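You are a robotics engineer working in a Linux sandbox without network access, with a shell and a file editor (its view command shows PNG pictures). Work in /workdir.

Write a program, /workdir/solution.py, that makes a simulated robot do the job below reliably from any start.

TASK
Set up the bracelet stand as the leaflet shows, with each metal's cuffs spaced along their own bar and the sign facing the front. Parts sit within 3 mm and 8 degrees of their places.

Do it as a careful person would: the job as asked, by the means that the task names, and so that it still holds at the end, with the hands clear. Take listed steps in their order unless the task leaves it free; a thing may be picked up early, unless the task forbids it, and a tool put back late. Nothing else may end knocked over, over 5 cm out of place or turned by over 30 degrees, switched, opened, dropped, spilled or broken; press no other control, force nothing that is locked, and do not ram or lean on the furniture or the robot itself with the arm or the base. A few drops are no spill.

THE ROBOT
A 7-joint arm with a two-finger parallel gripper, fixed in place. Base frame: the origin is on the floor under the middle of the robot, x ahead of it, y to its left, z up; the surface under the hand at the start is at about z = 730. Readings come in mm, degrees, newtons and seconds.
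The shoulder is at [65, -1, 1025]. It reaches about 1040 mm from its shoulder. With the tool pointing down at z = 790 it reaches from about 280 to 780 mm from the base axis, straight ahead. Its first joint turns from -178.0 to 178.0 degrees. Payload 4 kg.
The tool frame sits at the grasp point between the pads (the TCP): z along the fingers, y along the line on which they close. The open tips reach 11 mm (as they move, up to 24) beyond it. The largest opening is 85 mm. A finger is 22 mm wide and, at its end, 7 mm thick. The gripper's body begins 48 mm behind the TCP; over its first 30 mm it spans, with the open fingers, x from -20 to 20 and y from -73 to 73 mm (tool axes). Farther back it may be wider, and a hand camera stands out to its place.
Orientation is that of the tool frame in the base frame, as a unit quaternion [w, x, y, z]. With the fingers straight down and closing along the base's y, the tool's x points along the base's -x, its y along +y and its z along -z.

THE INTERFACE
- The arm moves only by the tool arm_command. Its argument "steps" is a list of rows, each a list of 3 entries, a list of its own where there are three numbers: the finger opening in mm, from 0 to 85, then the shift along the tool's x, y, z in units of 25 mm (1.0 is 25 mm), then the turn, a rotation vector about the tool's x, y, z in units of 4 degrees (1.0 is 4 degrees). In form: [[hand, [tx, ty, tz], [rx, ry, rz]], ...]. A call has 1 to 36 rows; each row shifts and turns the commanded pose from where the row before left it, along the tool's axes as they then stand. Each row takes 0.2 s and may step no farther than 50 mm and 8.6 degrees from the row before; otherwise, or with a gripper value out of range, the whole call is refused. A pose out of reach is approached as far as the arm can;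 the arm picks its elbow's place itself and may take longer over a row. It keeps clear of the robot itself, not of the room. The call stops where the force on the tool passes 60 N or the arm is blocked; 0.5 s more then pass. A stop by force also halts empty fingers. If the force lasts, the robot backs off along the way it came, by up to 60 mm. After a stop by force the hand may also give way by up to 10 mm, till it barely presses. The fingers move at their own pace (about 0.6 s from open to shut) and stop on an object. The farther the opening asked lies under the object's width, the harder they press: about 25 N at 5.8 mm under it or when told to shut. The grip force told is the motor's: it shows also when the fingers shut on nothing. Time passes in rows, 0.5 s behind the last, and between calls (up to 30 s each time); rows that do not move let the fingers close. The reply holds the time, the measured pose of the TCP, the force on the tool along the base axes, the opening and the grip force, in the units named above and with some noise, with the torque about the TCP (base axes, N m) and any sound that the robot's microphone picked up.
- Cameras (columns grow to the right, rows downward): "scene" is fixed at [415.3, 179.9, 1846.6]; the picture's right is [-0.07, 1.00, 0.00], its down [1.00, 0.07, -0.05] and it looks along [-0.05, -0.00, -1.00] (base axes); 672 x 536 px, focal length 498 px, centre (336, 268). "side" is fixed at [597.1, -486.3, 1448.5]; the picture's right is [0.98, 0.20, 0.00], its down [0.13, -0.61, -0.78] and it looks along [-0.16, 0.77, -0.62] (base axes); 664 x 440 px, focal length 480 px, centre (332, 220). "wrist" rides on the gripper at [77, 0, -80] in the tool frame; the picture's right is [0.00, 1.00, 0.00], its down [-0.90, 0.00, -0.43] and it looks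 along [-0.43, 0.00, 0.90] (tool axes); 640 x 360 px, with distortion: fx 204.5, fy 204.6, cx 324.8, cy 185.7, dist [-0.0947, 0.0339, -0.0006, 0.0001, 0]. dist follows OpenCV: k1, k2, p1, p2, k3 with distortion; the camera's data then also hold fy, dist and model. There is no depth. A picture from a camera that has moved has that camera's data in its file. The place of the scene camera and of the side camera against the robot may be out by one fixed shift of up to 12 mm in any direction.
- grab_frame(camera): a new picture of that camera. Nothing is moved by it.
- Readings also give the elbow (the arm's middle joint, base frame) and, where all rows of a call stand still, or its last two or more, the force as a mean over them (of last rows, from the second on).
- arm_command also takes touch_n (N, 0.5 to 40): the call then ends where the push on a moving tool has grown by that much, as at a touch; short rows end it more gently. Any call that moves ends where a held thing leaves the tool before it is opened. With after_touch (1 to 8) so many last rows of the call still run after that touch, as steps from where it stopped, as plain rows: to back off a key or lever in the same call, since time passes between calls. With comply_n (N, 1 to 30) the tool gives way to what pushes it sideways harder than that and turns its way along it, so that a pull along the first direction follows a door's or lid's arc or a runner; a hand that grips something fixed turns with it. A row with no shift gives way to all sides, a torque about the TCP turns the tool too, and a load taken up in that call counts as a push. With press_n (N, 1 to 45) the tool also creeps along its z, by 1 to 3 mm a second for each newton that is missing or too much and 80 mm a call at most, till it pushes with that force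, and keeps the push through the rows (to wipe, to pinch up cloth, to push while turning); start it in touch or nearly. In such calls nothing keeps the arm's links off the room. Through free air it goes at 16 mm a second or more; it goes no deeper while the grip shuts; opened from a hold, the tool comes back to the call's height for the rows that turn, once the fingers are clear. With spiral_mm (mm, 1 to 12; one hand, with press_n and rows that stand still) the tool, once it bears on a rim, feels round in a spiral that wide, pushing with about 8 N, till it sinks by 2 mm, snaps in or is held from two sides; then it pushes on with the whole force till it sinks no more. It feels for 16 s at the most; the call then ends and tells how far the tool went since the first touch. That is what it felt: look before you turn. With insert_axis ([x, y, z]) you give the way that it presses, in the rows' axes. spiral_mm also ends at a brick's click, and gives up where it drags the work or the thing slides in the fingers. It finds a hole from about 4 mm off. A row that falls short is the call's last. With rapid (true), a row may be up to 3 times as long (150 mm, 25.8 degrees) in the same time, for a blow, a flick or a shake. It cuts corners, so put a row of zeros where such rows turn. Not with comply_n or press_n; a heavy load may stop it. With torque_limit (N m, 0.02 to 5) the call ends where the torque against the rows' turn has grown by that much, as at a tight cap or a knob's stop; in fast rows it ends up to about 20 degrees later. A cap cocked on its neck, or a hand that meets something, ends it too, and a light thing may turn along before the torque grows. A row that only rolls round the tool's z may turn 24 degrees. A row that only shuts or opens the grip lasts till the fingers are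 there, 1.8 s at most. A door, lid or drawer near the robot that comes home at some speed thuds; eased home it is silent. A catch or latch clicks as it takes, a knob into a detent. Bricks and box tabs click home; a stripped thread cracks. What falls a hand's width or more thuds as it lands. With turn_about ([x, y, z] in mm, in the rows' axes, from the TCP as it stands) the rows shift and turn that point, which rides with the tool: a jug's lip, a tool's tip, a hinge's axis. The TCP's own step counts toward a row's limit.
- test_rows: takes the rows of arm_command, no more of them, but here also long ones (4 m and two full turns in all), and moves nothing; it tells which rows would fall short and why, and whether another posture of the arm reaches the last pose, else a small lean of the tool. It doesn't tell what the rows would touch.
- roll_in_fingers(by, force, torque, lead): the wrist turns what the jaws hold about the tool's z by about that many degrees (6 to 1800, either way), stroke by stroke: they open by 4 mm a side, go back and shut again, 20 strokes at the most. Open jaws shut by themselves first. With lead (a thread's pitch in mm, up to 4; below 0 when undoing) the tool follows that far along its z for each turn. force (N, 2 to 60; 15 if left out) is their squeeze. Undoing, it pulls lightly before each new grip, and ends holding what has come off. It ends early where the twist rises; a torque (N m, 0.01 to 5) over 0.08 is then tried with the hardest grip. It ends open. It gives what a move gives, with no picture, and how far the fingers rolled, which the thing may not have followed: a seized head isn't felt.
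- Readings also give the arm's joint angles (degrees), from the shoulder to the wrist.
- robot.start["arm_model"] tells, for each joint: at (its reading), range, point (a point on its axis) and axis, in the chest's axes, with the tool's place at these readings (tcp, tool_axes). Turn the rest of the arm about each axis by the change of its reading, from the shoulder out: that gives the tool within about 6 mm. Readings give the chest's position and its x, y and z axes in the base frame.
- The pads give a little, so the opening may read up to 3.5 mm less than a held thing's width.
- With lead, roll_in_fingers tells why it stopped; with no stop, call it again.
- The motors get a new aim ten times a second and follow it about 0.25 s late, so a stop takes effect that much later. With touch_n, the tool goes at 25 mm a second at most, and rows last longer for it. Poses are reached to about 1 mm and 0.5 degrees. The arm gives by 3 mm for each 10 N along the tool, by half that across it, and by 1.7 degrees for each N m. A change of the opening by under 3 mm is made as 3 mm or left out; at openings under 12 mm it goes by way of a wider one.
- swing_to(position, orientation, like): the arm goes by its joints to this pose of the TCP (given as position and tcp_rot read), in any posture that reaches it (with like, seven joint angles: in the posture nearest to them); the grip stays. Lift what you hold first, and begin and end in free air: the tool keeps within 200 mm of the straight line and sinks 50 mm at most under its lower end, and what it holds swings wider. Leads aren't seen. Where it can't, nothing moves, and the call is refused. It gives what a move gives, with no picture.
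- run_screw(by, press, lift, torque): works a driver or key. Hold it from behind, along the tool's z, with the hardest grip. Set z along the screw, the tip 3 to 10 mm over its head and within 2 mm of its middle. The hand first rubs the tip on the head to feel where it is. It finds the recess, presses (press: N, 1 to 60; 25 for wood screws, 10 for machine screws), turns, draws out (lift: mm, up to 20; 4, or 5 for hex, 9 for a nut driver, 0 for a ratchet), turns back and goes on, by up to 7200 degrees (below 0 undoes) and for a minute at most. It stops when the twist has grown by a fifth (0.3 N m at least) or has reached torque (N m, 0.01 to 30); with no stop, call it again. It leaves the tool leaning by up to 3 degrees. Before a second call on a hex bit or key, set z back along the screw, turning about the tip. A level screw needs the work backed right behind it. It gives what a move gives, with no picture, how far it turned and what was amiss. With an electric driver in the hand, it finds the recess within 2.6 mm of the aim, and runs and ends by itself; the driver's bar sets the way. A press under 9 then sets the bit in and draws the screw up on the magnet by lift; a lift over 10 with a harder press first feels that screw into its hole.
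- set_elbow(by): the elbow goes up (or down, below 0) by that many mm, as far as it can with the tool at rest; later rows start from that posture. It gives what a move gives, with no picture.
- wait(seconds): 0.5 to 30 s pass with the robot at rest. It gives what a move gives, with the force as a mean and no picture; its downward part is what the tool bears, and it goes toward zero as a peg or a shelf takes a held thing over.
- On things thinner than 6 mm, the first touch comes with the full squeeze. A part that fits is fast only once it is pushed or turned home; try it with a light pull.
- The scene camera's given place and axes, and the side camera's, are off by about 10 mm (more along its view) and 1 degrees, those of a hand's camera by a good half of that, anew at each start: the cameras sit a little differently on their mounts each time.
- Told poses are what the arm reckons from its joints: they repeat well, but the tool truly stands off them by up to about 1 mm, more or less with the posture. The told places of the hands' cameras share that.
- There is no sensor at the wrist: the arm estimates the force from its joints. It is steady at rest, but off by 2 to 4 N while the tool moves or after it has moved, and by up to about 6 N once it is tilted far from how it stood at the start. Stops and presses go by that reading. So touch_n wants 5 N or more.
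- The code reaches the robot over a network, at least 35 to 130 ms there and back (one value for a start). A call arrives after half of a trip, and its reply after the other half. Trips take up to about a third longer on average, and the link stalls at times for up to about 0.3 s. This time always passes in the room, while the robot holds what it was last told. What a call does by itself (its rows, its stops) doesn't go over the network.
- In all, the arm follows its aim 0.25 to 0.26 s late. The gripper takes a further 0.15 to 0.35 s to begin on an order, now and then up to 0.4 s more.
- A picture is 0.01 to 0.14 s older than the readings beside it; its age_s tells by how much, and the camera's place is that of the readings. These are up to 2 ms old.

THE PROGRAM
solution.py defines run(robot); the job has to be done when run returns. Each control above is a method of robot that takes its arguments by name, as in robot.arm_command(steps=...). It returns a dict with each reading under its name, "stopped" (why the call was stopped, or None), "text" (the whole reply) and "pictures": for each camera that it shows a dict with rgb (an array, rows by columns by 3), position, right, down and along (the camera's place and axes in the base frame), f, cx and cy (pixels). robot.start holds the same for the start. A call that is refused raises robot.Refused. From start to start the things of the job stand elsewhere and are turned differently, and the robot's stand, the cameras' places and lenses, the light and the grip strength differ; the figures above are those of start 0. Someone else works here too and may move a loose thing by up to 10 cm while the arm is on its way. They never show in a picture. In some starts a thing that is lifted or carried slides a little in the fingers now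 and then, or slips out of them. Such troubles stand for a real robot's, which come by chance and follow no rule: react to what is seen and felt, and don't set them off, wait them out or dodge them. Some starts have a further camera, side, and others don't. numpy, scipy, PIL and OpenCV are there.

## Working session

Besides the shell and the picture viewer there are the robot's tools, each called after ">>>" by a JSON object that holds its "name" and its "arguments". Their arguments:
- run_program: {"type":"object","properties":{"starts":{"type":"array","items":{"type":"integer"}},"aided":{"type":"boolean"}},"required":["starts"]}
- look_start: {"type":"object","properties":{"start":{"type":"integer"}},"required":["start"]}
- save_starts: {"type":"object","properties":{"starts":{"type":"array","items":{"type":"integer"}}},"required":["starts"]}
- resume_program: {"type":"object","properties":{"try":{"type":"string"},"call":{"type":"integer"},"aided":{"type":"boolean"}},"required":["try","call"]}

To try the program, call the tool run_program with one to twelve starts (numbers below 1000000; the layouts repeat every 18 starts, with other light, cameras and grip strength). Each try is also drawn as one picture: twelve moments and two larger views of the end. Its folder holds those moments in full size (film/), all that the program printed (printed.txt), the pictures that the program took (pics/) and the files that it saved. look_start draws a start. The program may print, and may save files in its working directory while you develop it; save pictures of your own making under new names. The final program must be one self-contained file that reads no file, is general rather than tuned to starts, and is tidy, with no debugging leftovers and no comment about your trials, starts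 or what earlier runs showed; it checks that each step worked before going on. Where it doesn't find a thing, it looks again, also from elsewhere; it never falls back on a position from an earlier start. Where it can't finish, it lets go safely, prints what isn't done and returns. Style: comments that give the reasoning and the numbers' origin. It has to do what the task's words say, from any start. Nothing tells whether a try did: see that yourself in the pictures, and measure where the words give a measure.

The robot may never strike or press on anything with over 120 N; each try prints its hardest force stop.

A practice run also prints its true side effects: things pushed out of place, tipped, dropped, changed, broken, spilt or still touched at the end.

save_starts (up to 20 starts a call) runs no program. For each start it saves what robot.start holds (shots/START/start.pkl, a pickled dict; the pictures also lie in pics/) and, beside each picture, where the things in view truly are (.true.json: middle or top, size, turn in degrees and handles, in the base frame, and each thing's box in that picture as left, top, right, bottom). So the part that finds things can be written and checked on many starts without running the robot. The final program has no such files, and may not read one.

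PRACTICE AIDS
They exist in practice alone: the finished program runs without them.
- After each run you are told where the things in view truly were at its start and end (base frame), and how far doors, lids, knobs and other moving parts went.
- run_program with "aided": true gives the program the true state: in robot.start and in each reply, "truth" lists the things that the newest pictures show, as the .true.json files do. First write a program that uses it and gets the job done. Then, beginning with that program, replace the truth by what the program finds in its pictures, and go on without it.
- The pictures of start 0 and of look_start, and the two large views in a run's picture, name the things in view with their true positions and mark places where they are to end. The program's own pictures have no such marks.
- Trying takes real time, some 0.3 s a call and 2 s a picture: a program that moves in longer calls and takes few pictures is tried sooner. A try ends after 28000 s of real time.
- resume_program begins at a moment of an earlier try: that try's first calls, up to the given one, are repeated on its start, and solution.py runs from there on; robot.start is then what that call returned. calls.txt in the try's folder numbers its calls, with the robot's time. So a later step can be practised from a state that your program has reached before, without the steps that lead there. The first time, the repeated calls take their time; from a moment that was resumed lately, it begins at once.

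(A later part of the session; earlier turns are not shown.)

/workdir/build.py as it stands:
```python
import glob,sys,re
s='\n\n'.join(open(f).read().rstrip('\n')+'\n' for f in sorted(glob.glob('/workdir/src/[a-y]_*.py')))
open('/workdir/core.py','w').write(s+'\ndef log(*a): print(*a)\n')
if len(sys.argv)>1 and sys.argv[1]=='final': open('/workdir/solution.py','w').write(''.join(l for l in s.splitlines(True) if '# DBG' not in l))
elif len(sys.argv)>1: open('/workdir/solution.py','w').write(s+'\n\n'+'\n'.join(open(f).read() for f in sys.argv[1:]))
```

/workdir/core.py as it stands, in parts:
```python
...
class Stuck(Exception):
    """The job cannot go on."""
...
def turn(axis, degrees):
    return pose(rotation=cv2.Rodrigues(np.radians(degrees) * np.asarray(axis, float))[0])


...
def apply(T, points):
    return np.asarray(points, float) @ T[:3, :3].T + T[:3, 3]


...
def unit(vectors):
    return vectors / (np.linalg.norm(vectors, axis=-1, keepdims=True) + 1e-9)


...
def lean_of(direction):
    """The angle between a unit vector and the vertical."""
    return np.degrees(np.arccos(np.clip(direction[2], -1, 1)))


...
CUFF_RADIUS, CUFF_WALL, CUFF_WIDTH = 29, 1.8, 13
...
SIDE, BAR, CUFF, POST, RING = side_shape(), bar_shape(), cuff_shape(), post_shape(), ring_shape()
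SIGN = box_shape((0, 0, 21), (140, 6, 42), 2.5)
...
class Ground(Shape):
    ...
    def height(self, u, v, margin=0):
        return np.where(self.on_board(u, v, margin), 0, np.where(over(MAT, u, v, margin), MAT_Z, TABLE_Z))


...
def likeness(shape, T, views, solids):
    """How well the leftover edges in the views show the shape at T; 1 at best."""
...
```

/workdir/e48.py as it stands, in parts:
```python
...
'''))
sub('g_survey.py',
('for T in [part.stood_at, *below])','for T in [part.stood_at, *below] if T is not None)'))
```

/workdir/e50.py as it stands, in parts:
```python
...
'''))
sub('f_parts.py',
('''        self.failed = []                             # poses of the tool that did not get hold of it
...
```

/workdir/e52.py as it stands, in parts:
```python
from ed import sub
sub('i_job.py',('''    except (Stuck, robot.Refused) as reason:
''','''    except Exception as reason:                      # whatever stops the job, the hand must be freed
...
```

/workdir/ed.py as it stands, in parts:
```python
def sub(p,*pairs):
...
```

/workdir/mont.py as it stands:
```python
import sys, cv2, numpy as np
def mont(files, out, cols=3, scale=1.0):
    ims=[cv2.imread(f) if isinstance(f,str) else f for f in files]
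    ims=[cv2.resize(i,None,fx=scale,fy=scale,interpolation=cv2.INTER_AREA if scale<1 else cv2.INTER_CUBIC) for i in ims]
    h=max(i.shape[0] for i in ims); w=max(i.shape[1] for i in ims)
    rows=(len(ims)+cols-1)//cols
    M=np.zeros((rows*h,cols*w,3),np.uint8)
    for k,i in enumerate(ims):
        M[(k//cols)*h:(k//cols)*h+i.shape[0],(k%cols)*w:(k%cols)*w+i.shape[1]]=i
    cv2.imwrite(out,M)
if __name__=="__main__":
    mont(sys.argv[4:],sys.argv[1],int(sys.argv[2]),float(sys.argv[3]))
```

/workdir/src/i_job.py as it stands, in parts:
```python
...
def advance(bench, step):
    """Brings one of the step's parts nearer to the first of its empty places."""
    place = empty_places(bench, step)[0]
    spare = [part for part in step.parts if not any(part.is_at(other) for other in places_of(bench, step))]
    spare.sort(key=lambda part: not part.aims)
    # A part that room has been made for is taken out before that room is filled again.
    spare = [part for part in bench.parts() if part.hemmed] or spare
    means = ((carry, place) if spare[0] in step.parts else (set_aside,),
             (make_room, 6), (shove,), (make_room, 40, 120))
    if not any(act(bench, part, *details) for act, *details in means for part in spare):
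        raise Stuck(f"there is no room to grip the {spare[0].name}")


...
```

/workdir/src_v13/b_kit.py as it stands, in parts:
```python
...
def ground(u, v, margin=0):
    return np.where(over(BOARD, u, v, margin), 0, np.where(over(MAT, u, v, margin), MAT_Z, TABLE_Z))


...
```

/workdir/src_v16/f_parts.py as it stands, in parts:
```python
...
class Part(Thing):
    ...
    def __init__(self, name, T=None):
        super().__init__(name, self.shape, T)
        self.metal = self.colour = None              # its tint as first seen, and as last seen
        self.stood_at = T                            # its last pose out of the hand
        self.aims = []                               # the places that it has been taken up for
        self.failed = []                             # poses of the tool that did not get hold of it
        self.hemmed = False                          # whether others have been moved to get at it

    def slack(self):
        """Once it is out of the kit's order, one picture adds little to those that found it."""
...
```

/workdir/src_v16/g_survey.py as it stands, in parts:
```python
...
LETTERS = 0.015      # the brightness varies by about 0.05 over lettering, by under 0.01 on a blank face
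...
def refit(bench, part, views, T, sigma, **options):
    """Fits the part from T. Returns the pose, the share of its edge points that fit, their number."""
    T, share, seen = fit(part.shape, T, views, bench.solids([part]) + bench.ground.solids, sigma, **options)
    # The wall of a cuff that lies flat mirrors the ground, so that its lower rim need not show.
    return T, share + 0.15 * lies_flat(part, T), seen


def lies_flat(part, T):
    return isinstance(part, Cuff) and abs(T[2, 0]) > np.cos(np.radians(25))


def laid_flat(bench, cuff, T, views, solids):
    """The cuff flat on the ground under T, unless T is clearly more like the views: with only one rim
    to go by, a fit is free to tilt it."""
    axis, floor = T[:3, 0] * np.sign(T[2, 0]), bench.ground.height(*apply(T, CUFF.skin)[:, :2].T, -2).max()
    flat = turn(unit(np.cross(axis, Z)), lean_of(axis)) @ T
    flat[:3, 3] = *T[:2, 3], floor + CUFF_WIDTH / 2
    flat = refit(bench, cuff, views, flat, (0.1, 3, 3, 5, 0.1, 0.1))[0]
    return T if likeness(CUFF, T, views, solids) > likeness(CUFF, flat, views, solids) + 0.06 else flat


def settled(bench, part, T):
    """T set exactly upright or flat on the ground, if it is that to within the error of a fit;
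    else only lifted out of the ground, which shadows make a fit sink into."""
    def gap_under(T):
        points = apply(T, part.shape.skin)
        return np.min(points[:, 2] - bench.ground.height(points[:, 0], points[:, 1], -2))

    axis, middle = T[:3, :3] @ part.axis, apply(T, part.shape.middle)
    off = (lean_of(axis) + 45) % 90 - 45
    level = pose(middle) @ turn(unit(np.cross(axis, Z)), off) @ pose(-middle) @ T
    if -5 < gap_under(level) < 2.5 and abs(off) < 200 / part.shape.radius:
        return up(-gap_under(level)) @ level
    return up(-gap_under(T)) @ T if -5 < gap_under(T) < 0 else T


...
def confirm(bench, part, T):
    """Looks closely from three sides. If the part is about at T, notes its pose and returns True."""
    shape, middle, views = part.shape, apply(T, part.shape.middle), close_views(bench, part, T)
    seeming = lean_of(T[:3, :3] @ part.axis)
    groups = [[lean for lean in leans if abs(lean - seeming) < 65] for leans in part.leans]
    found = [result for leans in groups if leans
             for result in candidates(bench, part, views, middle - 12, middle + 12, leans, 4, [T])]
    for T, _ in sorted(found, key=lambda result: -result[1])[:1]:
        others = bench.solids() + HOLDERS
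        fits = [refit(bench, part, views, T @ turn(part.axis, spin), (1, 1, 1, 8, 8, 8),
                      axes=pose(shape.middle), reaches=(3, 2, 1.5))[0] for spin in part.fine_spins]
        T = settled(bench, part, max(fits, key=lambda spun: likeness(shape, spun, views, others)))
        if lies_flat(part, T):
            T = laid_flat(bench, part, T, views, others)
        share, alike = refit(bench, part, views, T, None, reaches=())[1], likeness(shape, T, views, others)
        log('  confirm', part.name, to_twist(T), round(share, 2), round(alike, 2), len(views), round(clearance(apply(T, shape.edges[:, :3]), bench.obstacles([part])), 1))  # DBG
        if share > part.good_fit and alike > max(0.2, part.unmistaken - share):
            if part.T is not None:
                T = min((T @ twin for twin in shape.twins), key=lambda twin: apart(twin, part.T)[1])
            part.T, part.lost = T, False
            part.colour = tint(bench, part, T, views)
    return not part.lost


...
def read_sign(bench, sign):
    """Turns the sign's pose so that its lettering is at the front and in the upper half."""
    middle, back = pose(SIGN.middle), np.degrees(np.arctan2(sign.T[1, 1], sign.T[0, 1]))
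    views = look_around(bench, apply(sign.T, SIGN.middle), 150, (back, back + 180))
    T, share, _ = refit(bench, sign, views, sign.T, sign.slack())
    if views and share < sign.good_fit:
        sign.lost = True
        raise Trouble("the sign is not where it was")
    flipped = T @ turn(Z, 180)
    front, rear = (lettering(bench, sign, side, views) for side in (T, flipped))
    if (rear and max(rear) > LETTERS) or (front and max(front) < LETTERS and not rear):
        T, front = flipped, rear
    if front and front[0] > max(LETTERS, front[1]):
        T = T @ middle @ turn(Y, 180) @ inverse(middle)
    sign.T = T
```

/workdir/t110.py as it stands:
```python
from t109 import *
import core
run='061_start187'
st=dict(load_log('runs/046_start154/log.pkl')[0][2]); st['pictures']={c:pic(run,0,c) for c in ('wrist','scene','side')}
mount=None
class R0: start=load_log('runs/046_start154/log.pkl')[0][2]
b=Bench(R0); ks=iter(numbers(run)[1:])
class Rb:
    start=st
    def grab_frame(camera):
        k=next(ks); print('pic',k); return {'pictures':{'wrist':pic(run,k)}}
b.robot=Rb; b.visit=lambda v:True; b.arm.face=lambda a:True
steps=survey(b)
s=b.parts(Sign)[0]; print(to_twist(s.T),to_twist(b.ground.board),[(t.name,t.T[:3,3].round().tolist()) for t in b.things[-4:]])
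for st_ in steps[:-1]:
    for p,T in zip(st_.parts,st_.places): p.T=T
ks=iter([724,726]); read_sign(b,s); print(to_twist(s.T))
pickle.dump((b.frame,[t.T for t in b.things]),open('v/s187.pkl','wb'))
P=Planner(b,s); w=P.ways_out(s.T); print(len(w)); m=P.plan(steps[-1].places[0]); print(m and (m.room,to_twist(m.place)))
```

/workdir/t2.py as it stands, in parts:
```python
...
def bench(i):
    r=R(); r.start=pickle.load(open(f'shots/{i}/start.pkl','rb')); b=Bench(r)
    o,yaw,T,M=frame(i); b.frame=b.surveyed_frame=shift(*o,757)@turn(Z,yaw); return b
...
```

View /workdir/v_a.png

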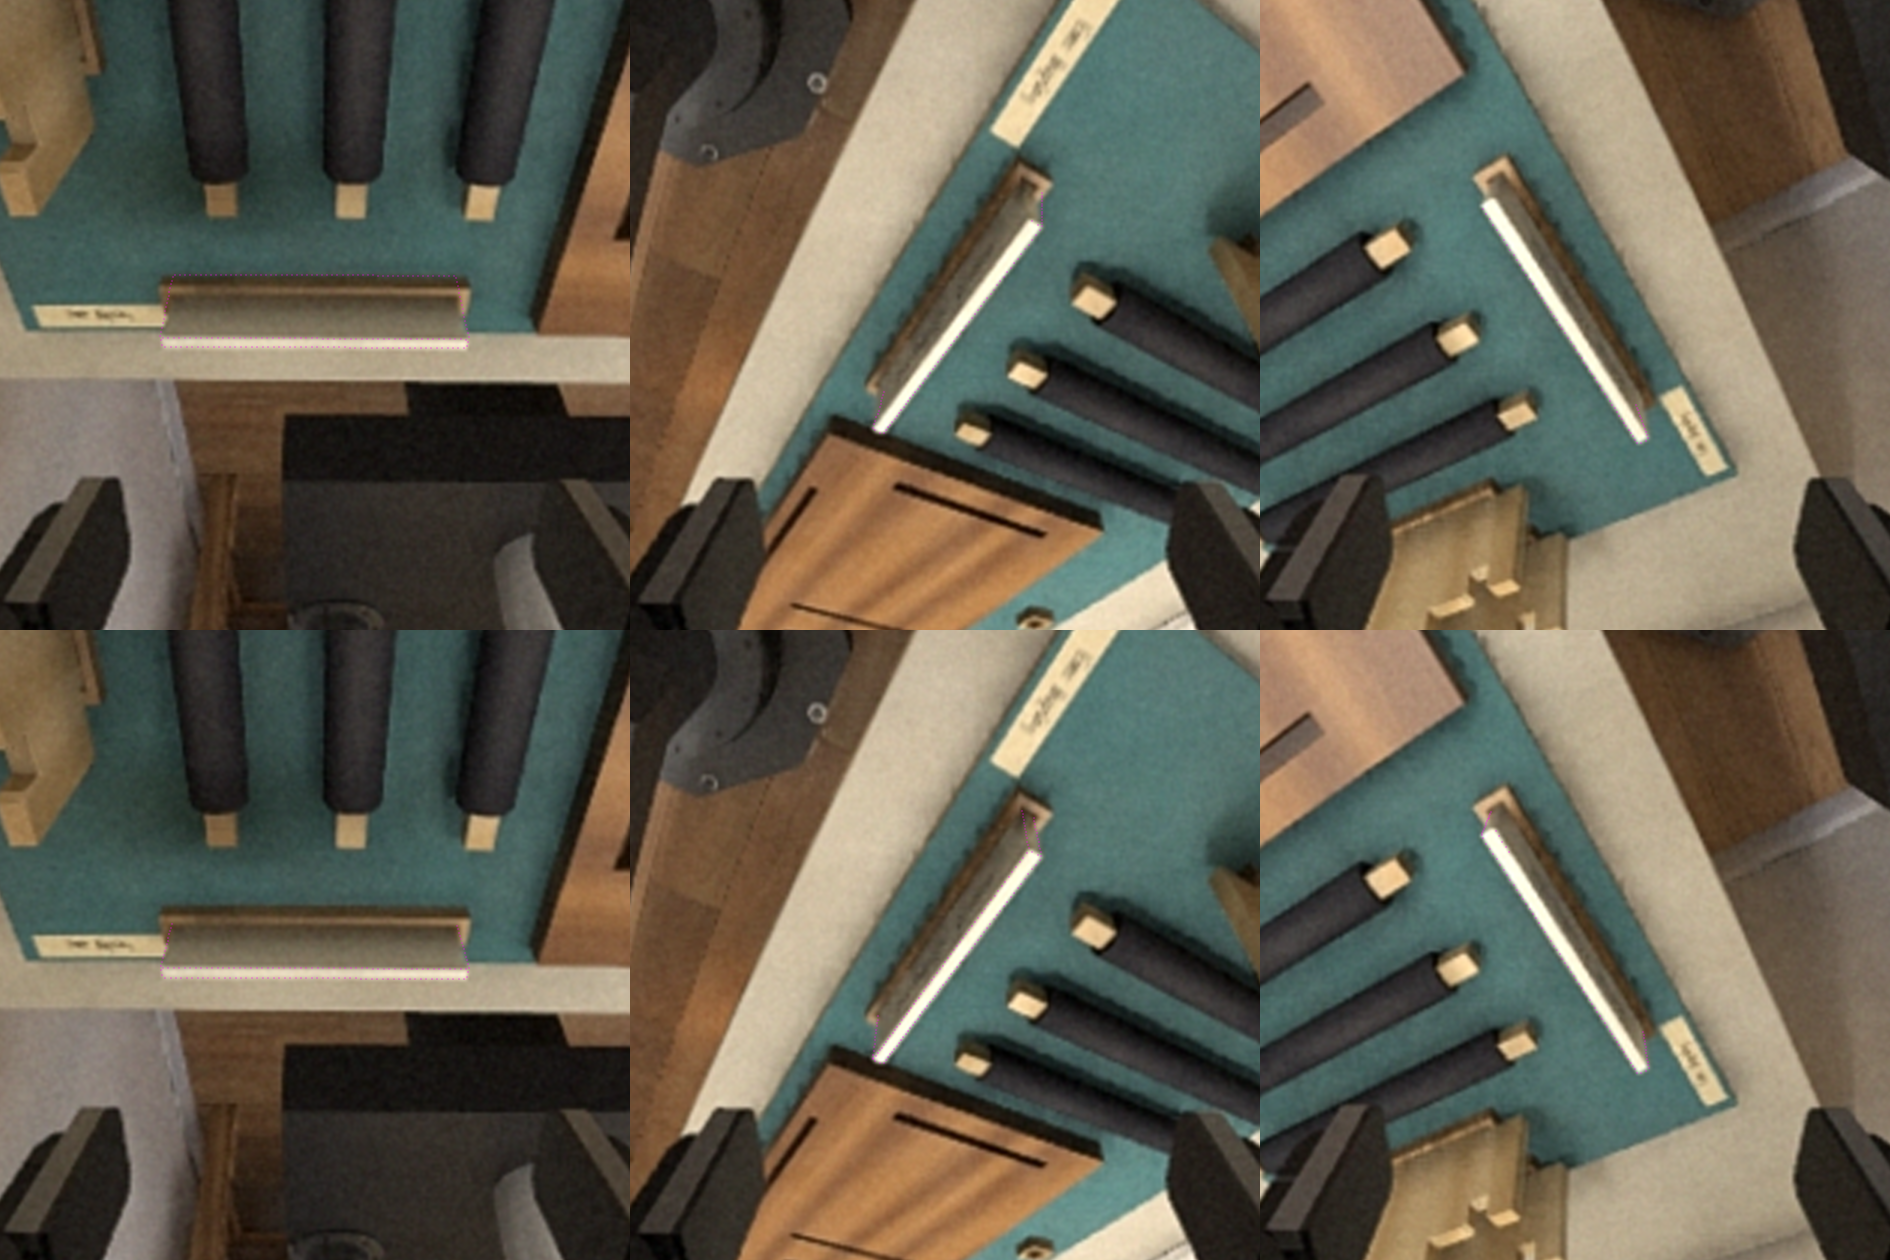

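```bash
cd /workdir && cat > e53.py <<'E'
from ed import sub
sub('g_survey.py',
(('def laid_flat(','def settled('),
'''def plain_poses(bench, part, T, views):
    """The poses near T that the part takes by itself: a cuff flat on the ground, the sign upright in
    a slot. Their lower edges hardly show then, so that a fit is free to tilt them."""
    if lies_flat(part, T):
        axis = T[:3, 0] * np.sign(T[2, 0])
        flat = turn(unit(np.cross(axis, Z)), lean_of(axis)) @ T
        flat[:3, 3] = *T[:2, 3], bench.ground.height(*apply(T, CUFF.skin)[:, :2].T, -2).max() + CUFF_WIDTH / 2
        yield refit(bench, part, views, flat, (0.1, 3, 3, 5, 0.1, 0.1))[0]
    if isinstance(part, Sign):
        for place in (*part.aims[-1:], *part.racks):
            if np.linalg.norm(apply(place, SIGN.middle) - apply(T, SIGN.middle)) < 8:
                yield refit(bench, part, views, place, part.play)[0]


'''),
('''        if lies_flat(part, T):
            T = laid_flat(bench, part, T, views, others)
''','''        nearly = likeness(shape, T, views, others) - 0.06
        T = next((plain for plain in plain_poses(bench, part, T, views)
                  if likeness(shape, plain, views, others) > nearly), T)
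'''),
('''    if front and front[0] > max(LETTERS, front[1]):
''','''    if front and front[0] > max(LETTERS, front[1] * 2 ** T[2, 2]):       # in doubt, it stands upright
'''))
sub('f_parts.py',
('''        self.hemmed = False                          # whether others have been moved to get at it
''','''        self.hemmed = False                          # whether others have been moved to get at it
        self.impasses = 0                            # how often there was no move for it
'''))
sub('i_job.py',
('''        raise Stuck(f"there is no room to grip the {spare[0].name}")
''','''        part = spare[0]                              # it may have been seen amiss, so it is sought anew
        part.lost, part.failed, part.impasses = True, [], part.impasses + 1
        raise (Trouble if part.impasses < 3 else Stuck)(f"there is no room to grip the {part.name}")
'''))
E
cat ed.py; python3 e53.py && sed -n '/^def lies_flat/,/^def candidates/p' src/g_survey.py && python3 build.py dbg.py x_run.py && python3 t110.py | cut -c1-200 | tail -n +9 | grep -v "^pic"; python3 names.py | grep -v "unused local"; awk 'length>110 && !/# DBG/' src/*.py
```

```text
def sub(p,*pairs):
    p='/workdir/src/'+p; s=open(p).read()
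    for a,b in pairs:
        if isinstance(a,tuple):
            i=s.index(a[0]); j=s.index(a[1],i) if a[1] else len(s); s=s[:i]+b+s[j:]
        else:
            assert a in s,(p,a); s=s.replace(a,b)
    open(p,'w').write(s)
def lies_flat(part, T):
    return isinstance(part, Cuff) and abs(T[2, 0]) > np.cos(np.radians(25))


def plain_poses(bench, part, T, views):
    """The poses near T that the part takes by itself: a cuff flat on the ground, the sign upright in
    a slot. Their lower edges hardly show then, so that a fit is free to tilt them."""
    if lies_flat(part, T):
        axis = T[:3, 0] * np.sign(T[2, 0])
        flat = turn(unit(np.cross(axis, Z)), lean_of(axis)) @ T
        flat[:3, 3] = *T[:2, 3], bench.ground.height(*apply(T, CUFF.skin)[:, :2].T, -2).max() + CUFF_WIDTH / 2
        yield refit(bench, part, views, flat, (0.1, 3, 3, 5, 0.1, 0.1))[0]
    if isinstance(part, Sign):
        for place in (*part.aims[-1:], *part.racks):
            if np.linalg.norm(apply(place, SIGN.middle) - apply(T, SIGN.middle)) < 8:
                yield refit(bench, part, views, place, part.play)[0]


def settled(bench, part, T):
    """T set exactly upright or flat on the ground, if it is that to within the error of a fit;
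    else only lifted out of the ground, which shadows make a fit sink into."""
    def gap_under(T):
        points = apply(T, part.shape.skin)
        return np.min(points[:, 2] - bench.ground.height(points[:, 0], points[:, 1], -2))

    axis, middle = T[:3, :3] @ part.axis, apply(T, part.shape.middle)
    off = (lean_of(axis) + 45) % 90 - 45
    level = pose(middle) @ turn(unit(np.cross(axis, Z)), off) @ pose(-middle) @ T
    if -5 < gap_under(level) < 2.5 and abs(off) < 200 / part.shape.radius:
        return up(-gap_under(level)) @ level
    return up(-gap_under(T)) @ T if -5 < gap_under(T) < 0 else T


def candidates(bench, part, views, low, high, leans, count, guesses=()):
survey 0.96 [420.83 -42.83 756.67  -0.01   0.   -90.05] [-2.82  8.54 -9.5  -0.59 -0.21 -0.43]
  kit sign [-237.45 -101.5   -18.33   -0.14    0.02   -0.91] 0.55
  board [(-0.4, -0.4, -0.0, 0.95), (-0.4, -0.4, -0.0, 0.95), (-0.4, -21.0, -0.0, 0.51), (-0.5, 20.2, 0.2, 0.55), (-30.7, -0.5, -0.0, 0.46)] 1895
  stock 0.96 [-0.14 -0.36 -0.22 -0.1   0.03  0.04] [0. 0. 0. 0. 0. 0.]
  still at sign [(-238.0, -101.0, 4.0, 0.71), (-237.0, -117.0, 18.0, 0.12)]
  confirm sign [-237.44 -101.18  -17.28    0.03    0.24   -0.1 ] 0.94 0.7 3 -5.0
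  search post (0,) [(-135.0, 222.0, 10.0, 0.38), (206.0, 127.0, 9.0, 0.11), (433.0, 64.0, 9.0, 0.09), (403.0, 70.0, 36.0, 0.03)]
  confirm post [-134.57  221.77  -14.      0.      0.     96.43] 0.79 0.43 3 0.0
  search ring (0,) [(204.0, 127.0, -14.0, 0.6), (433.0, 67.0, -9.0, 0.49), (-338.0, 145.0, -24.0, 0.15), (-129.0, 219.0, -22.0, 0.12)]
  confirm ring [203.09 127.12 -13.8   -0.     0.     3.64] 0.73 0.53 3 -0.0
  search ring (0,) [(433.0, 67.0, -9.0, 0.49), (-338.0, 145.0, -24.0, 0.15), (-129.0, 219.0, -22.0, 0.12), (188.0, 88.0, -19.0, 0.11)]
  confirm ring [433.04  67.21 -13.8    0.     0.    -4.59] 0.65 0.52 3 -0.0
metals [[0.5, 0.43], [0.46, 0.43], [0.44, 0.41], [0.22, 0.64], [0.22, 0.61], [0.21, 0.6], [0.07, 0.11], [0.07, 0.12], [0.06, 0.1], [-0.32, 0.09], [-0.04, 0.53]]
[-237.44 -101.18  -17.28    0.03    0.24   -0.1 ] [0. 0. 0. 0. 0. 0.] [('leaflet', [49.0, 290.0, -26.0]), ('post', [-135.0, 222.0, -14.0]), ('silver ring', [203.0, 127.0, -14.0]), ('brass ring', [433.
  lettering 0.43 [0.008700000122189522, 0.0478999987244606]
  lettering 0.63 [0.00930000003427267, 0.006200000178068876]
[-237.17 -101.65  -17.94    0.32    0.15    0.18]
1
(np.float64(4.508435752279949), array([   0. , -103.7,  -12. ,    0. ,    0. ,    0. ]))
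unused globals ['run']
unused methods []
stored never loaded []
```

```bash
cd /workdir && cat t85.py; python3 t85.py 061 -2; grep -h "  kit " runs/0[345]*/log.txt | awk '{print $3, $NF}' | sort | uniq -c | sort -k2,2 -k3,3n | head -40
```

```text
"""end pictures of a run prefix: the three review views"""
import sys,glob,cv2,numpy as np
from mont import mont
ims=[]
for d in sorted(glob.glob(f'runs/{sys.argv[1]}*')):
    fs=sorted(glob.glob(d+'/pics/*wrist.png'),key=lambda f:int(f.split('/')[-1].split('_')[0]))
    im=cv2.imread(fs[int(sys.argv[2])])[20:290,130:510].copy(); cv2.putText(im,d[-3:],(3,16),0,0.55,(255,0,0),2); ims.append(im)
mont(ims,'v_a.png',4,1.0)
      2 cuff 0.65
      2 cuff 0.66
      2 cuff 0.67
      5 cuff 0.68
      6 cuff 0.69
      4 cuff 0.7
      1 side 0.67
      1 sign 0.46
      1 sign 0.47
      1 sign 0.54
      2 sign 0.56
      1 sign 0.57
      1 sign 0.59
      1 sign 0.6
```

View /workdir/v_a.png

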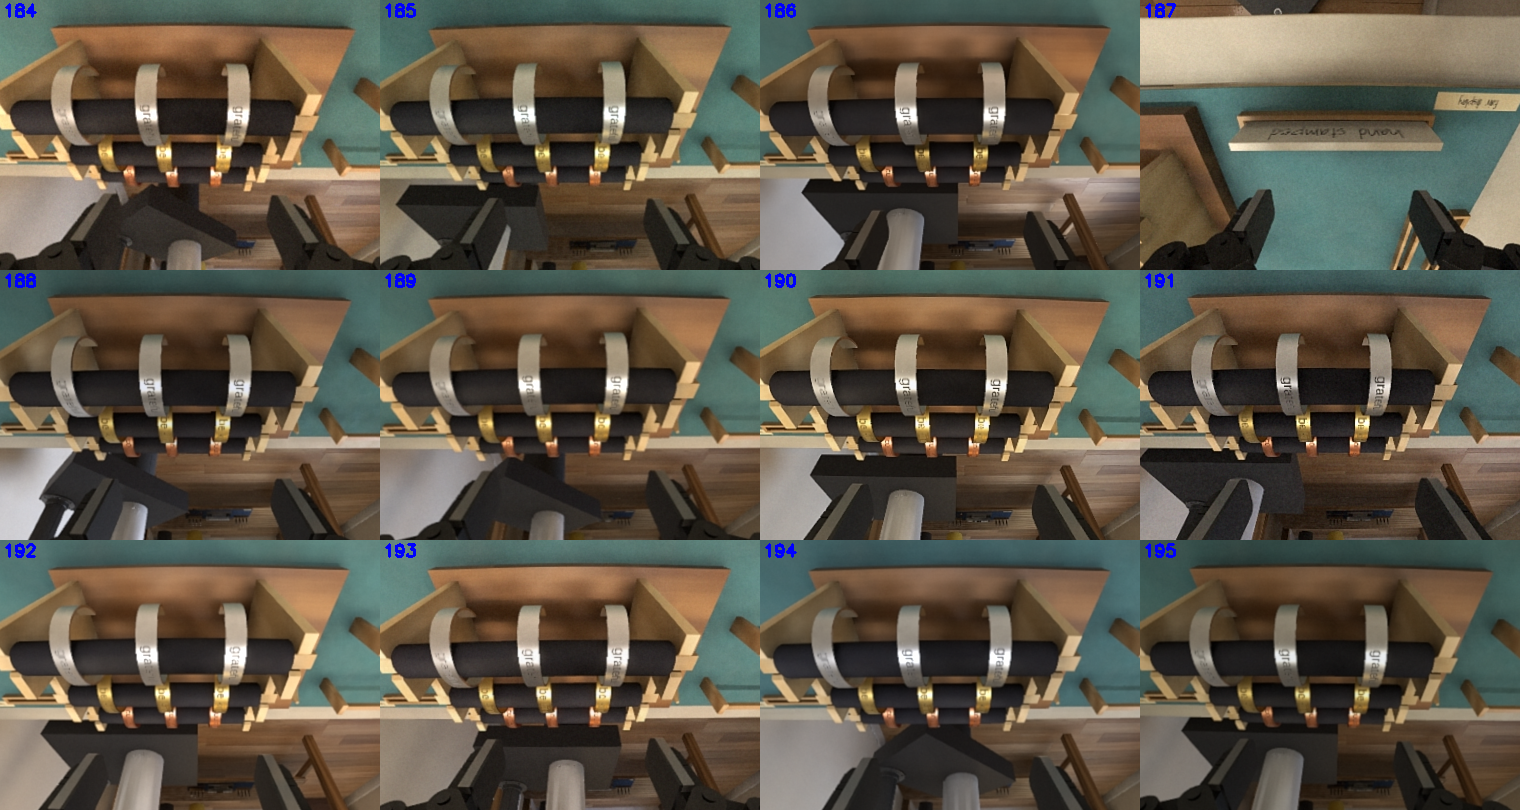

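```bash
cd /workdir && python3 build.py final && python3 names.py | grep -v "unused local"; awk 'length>110' solution.py; wc solution.py; grep -n "DBG\|print(" solution.py | head -30; rm -rf src_v17; cp -r src src_v17; cp solution.py final_v17.py; python3 -c "import solution"
```

```text
unused globals ['run']
unused methods []
stored never loaded []
  2510  17106 128161 solution.py
2483:            print(f"Trouble: {trouble}.")
2507:        print(f"Stopped: {reason}.")
2510:    print("The stand is set up." if steps and not missing else f"Not in place: {missing or 'all parts'}.")
```

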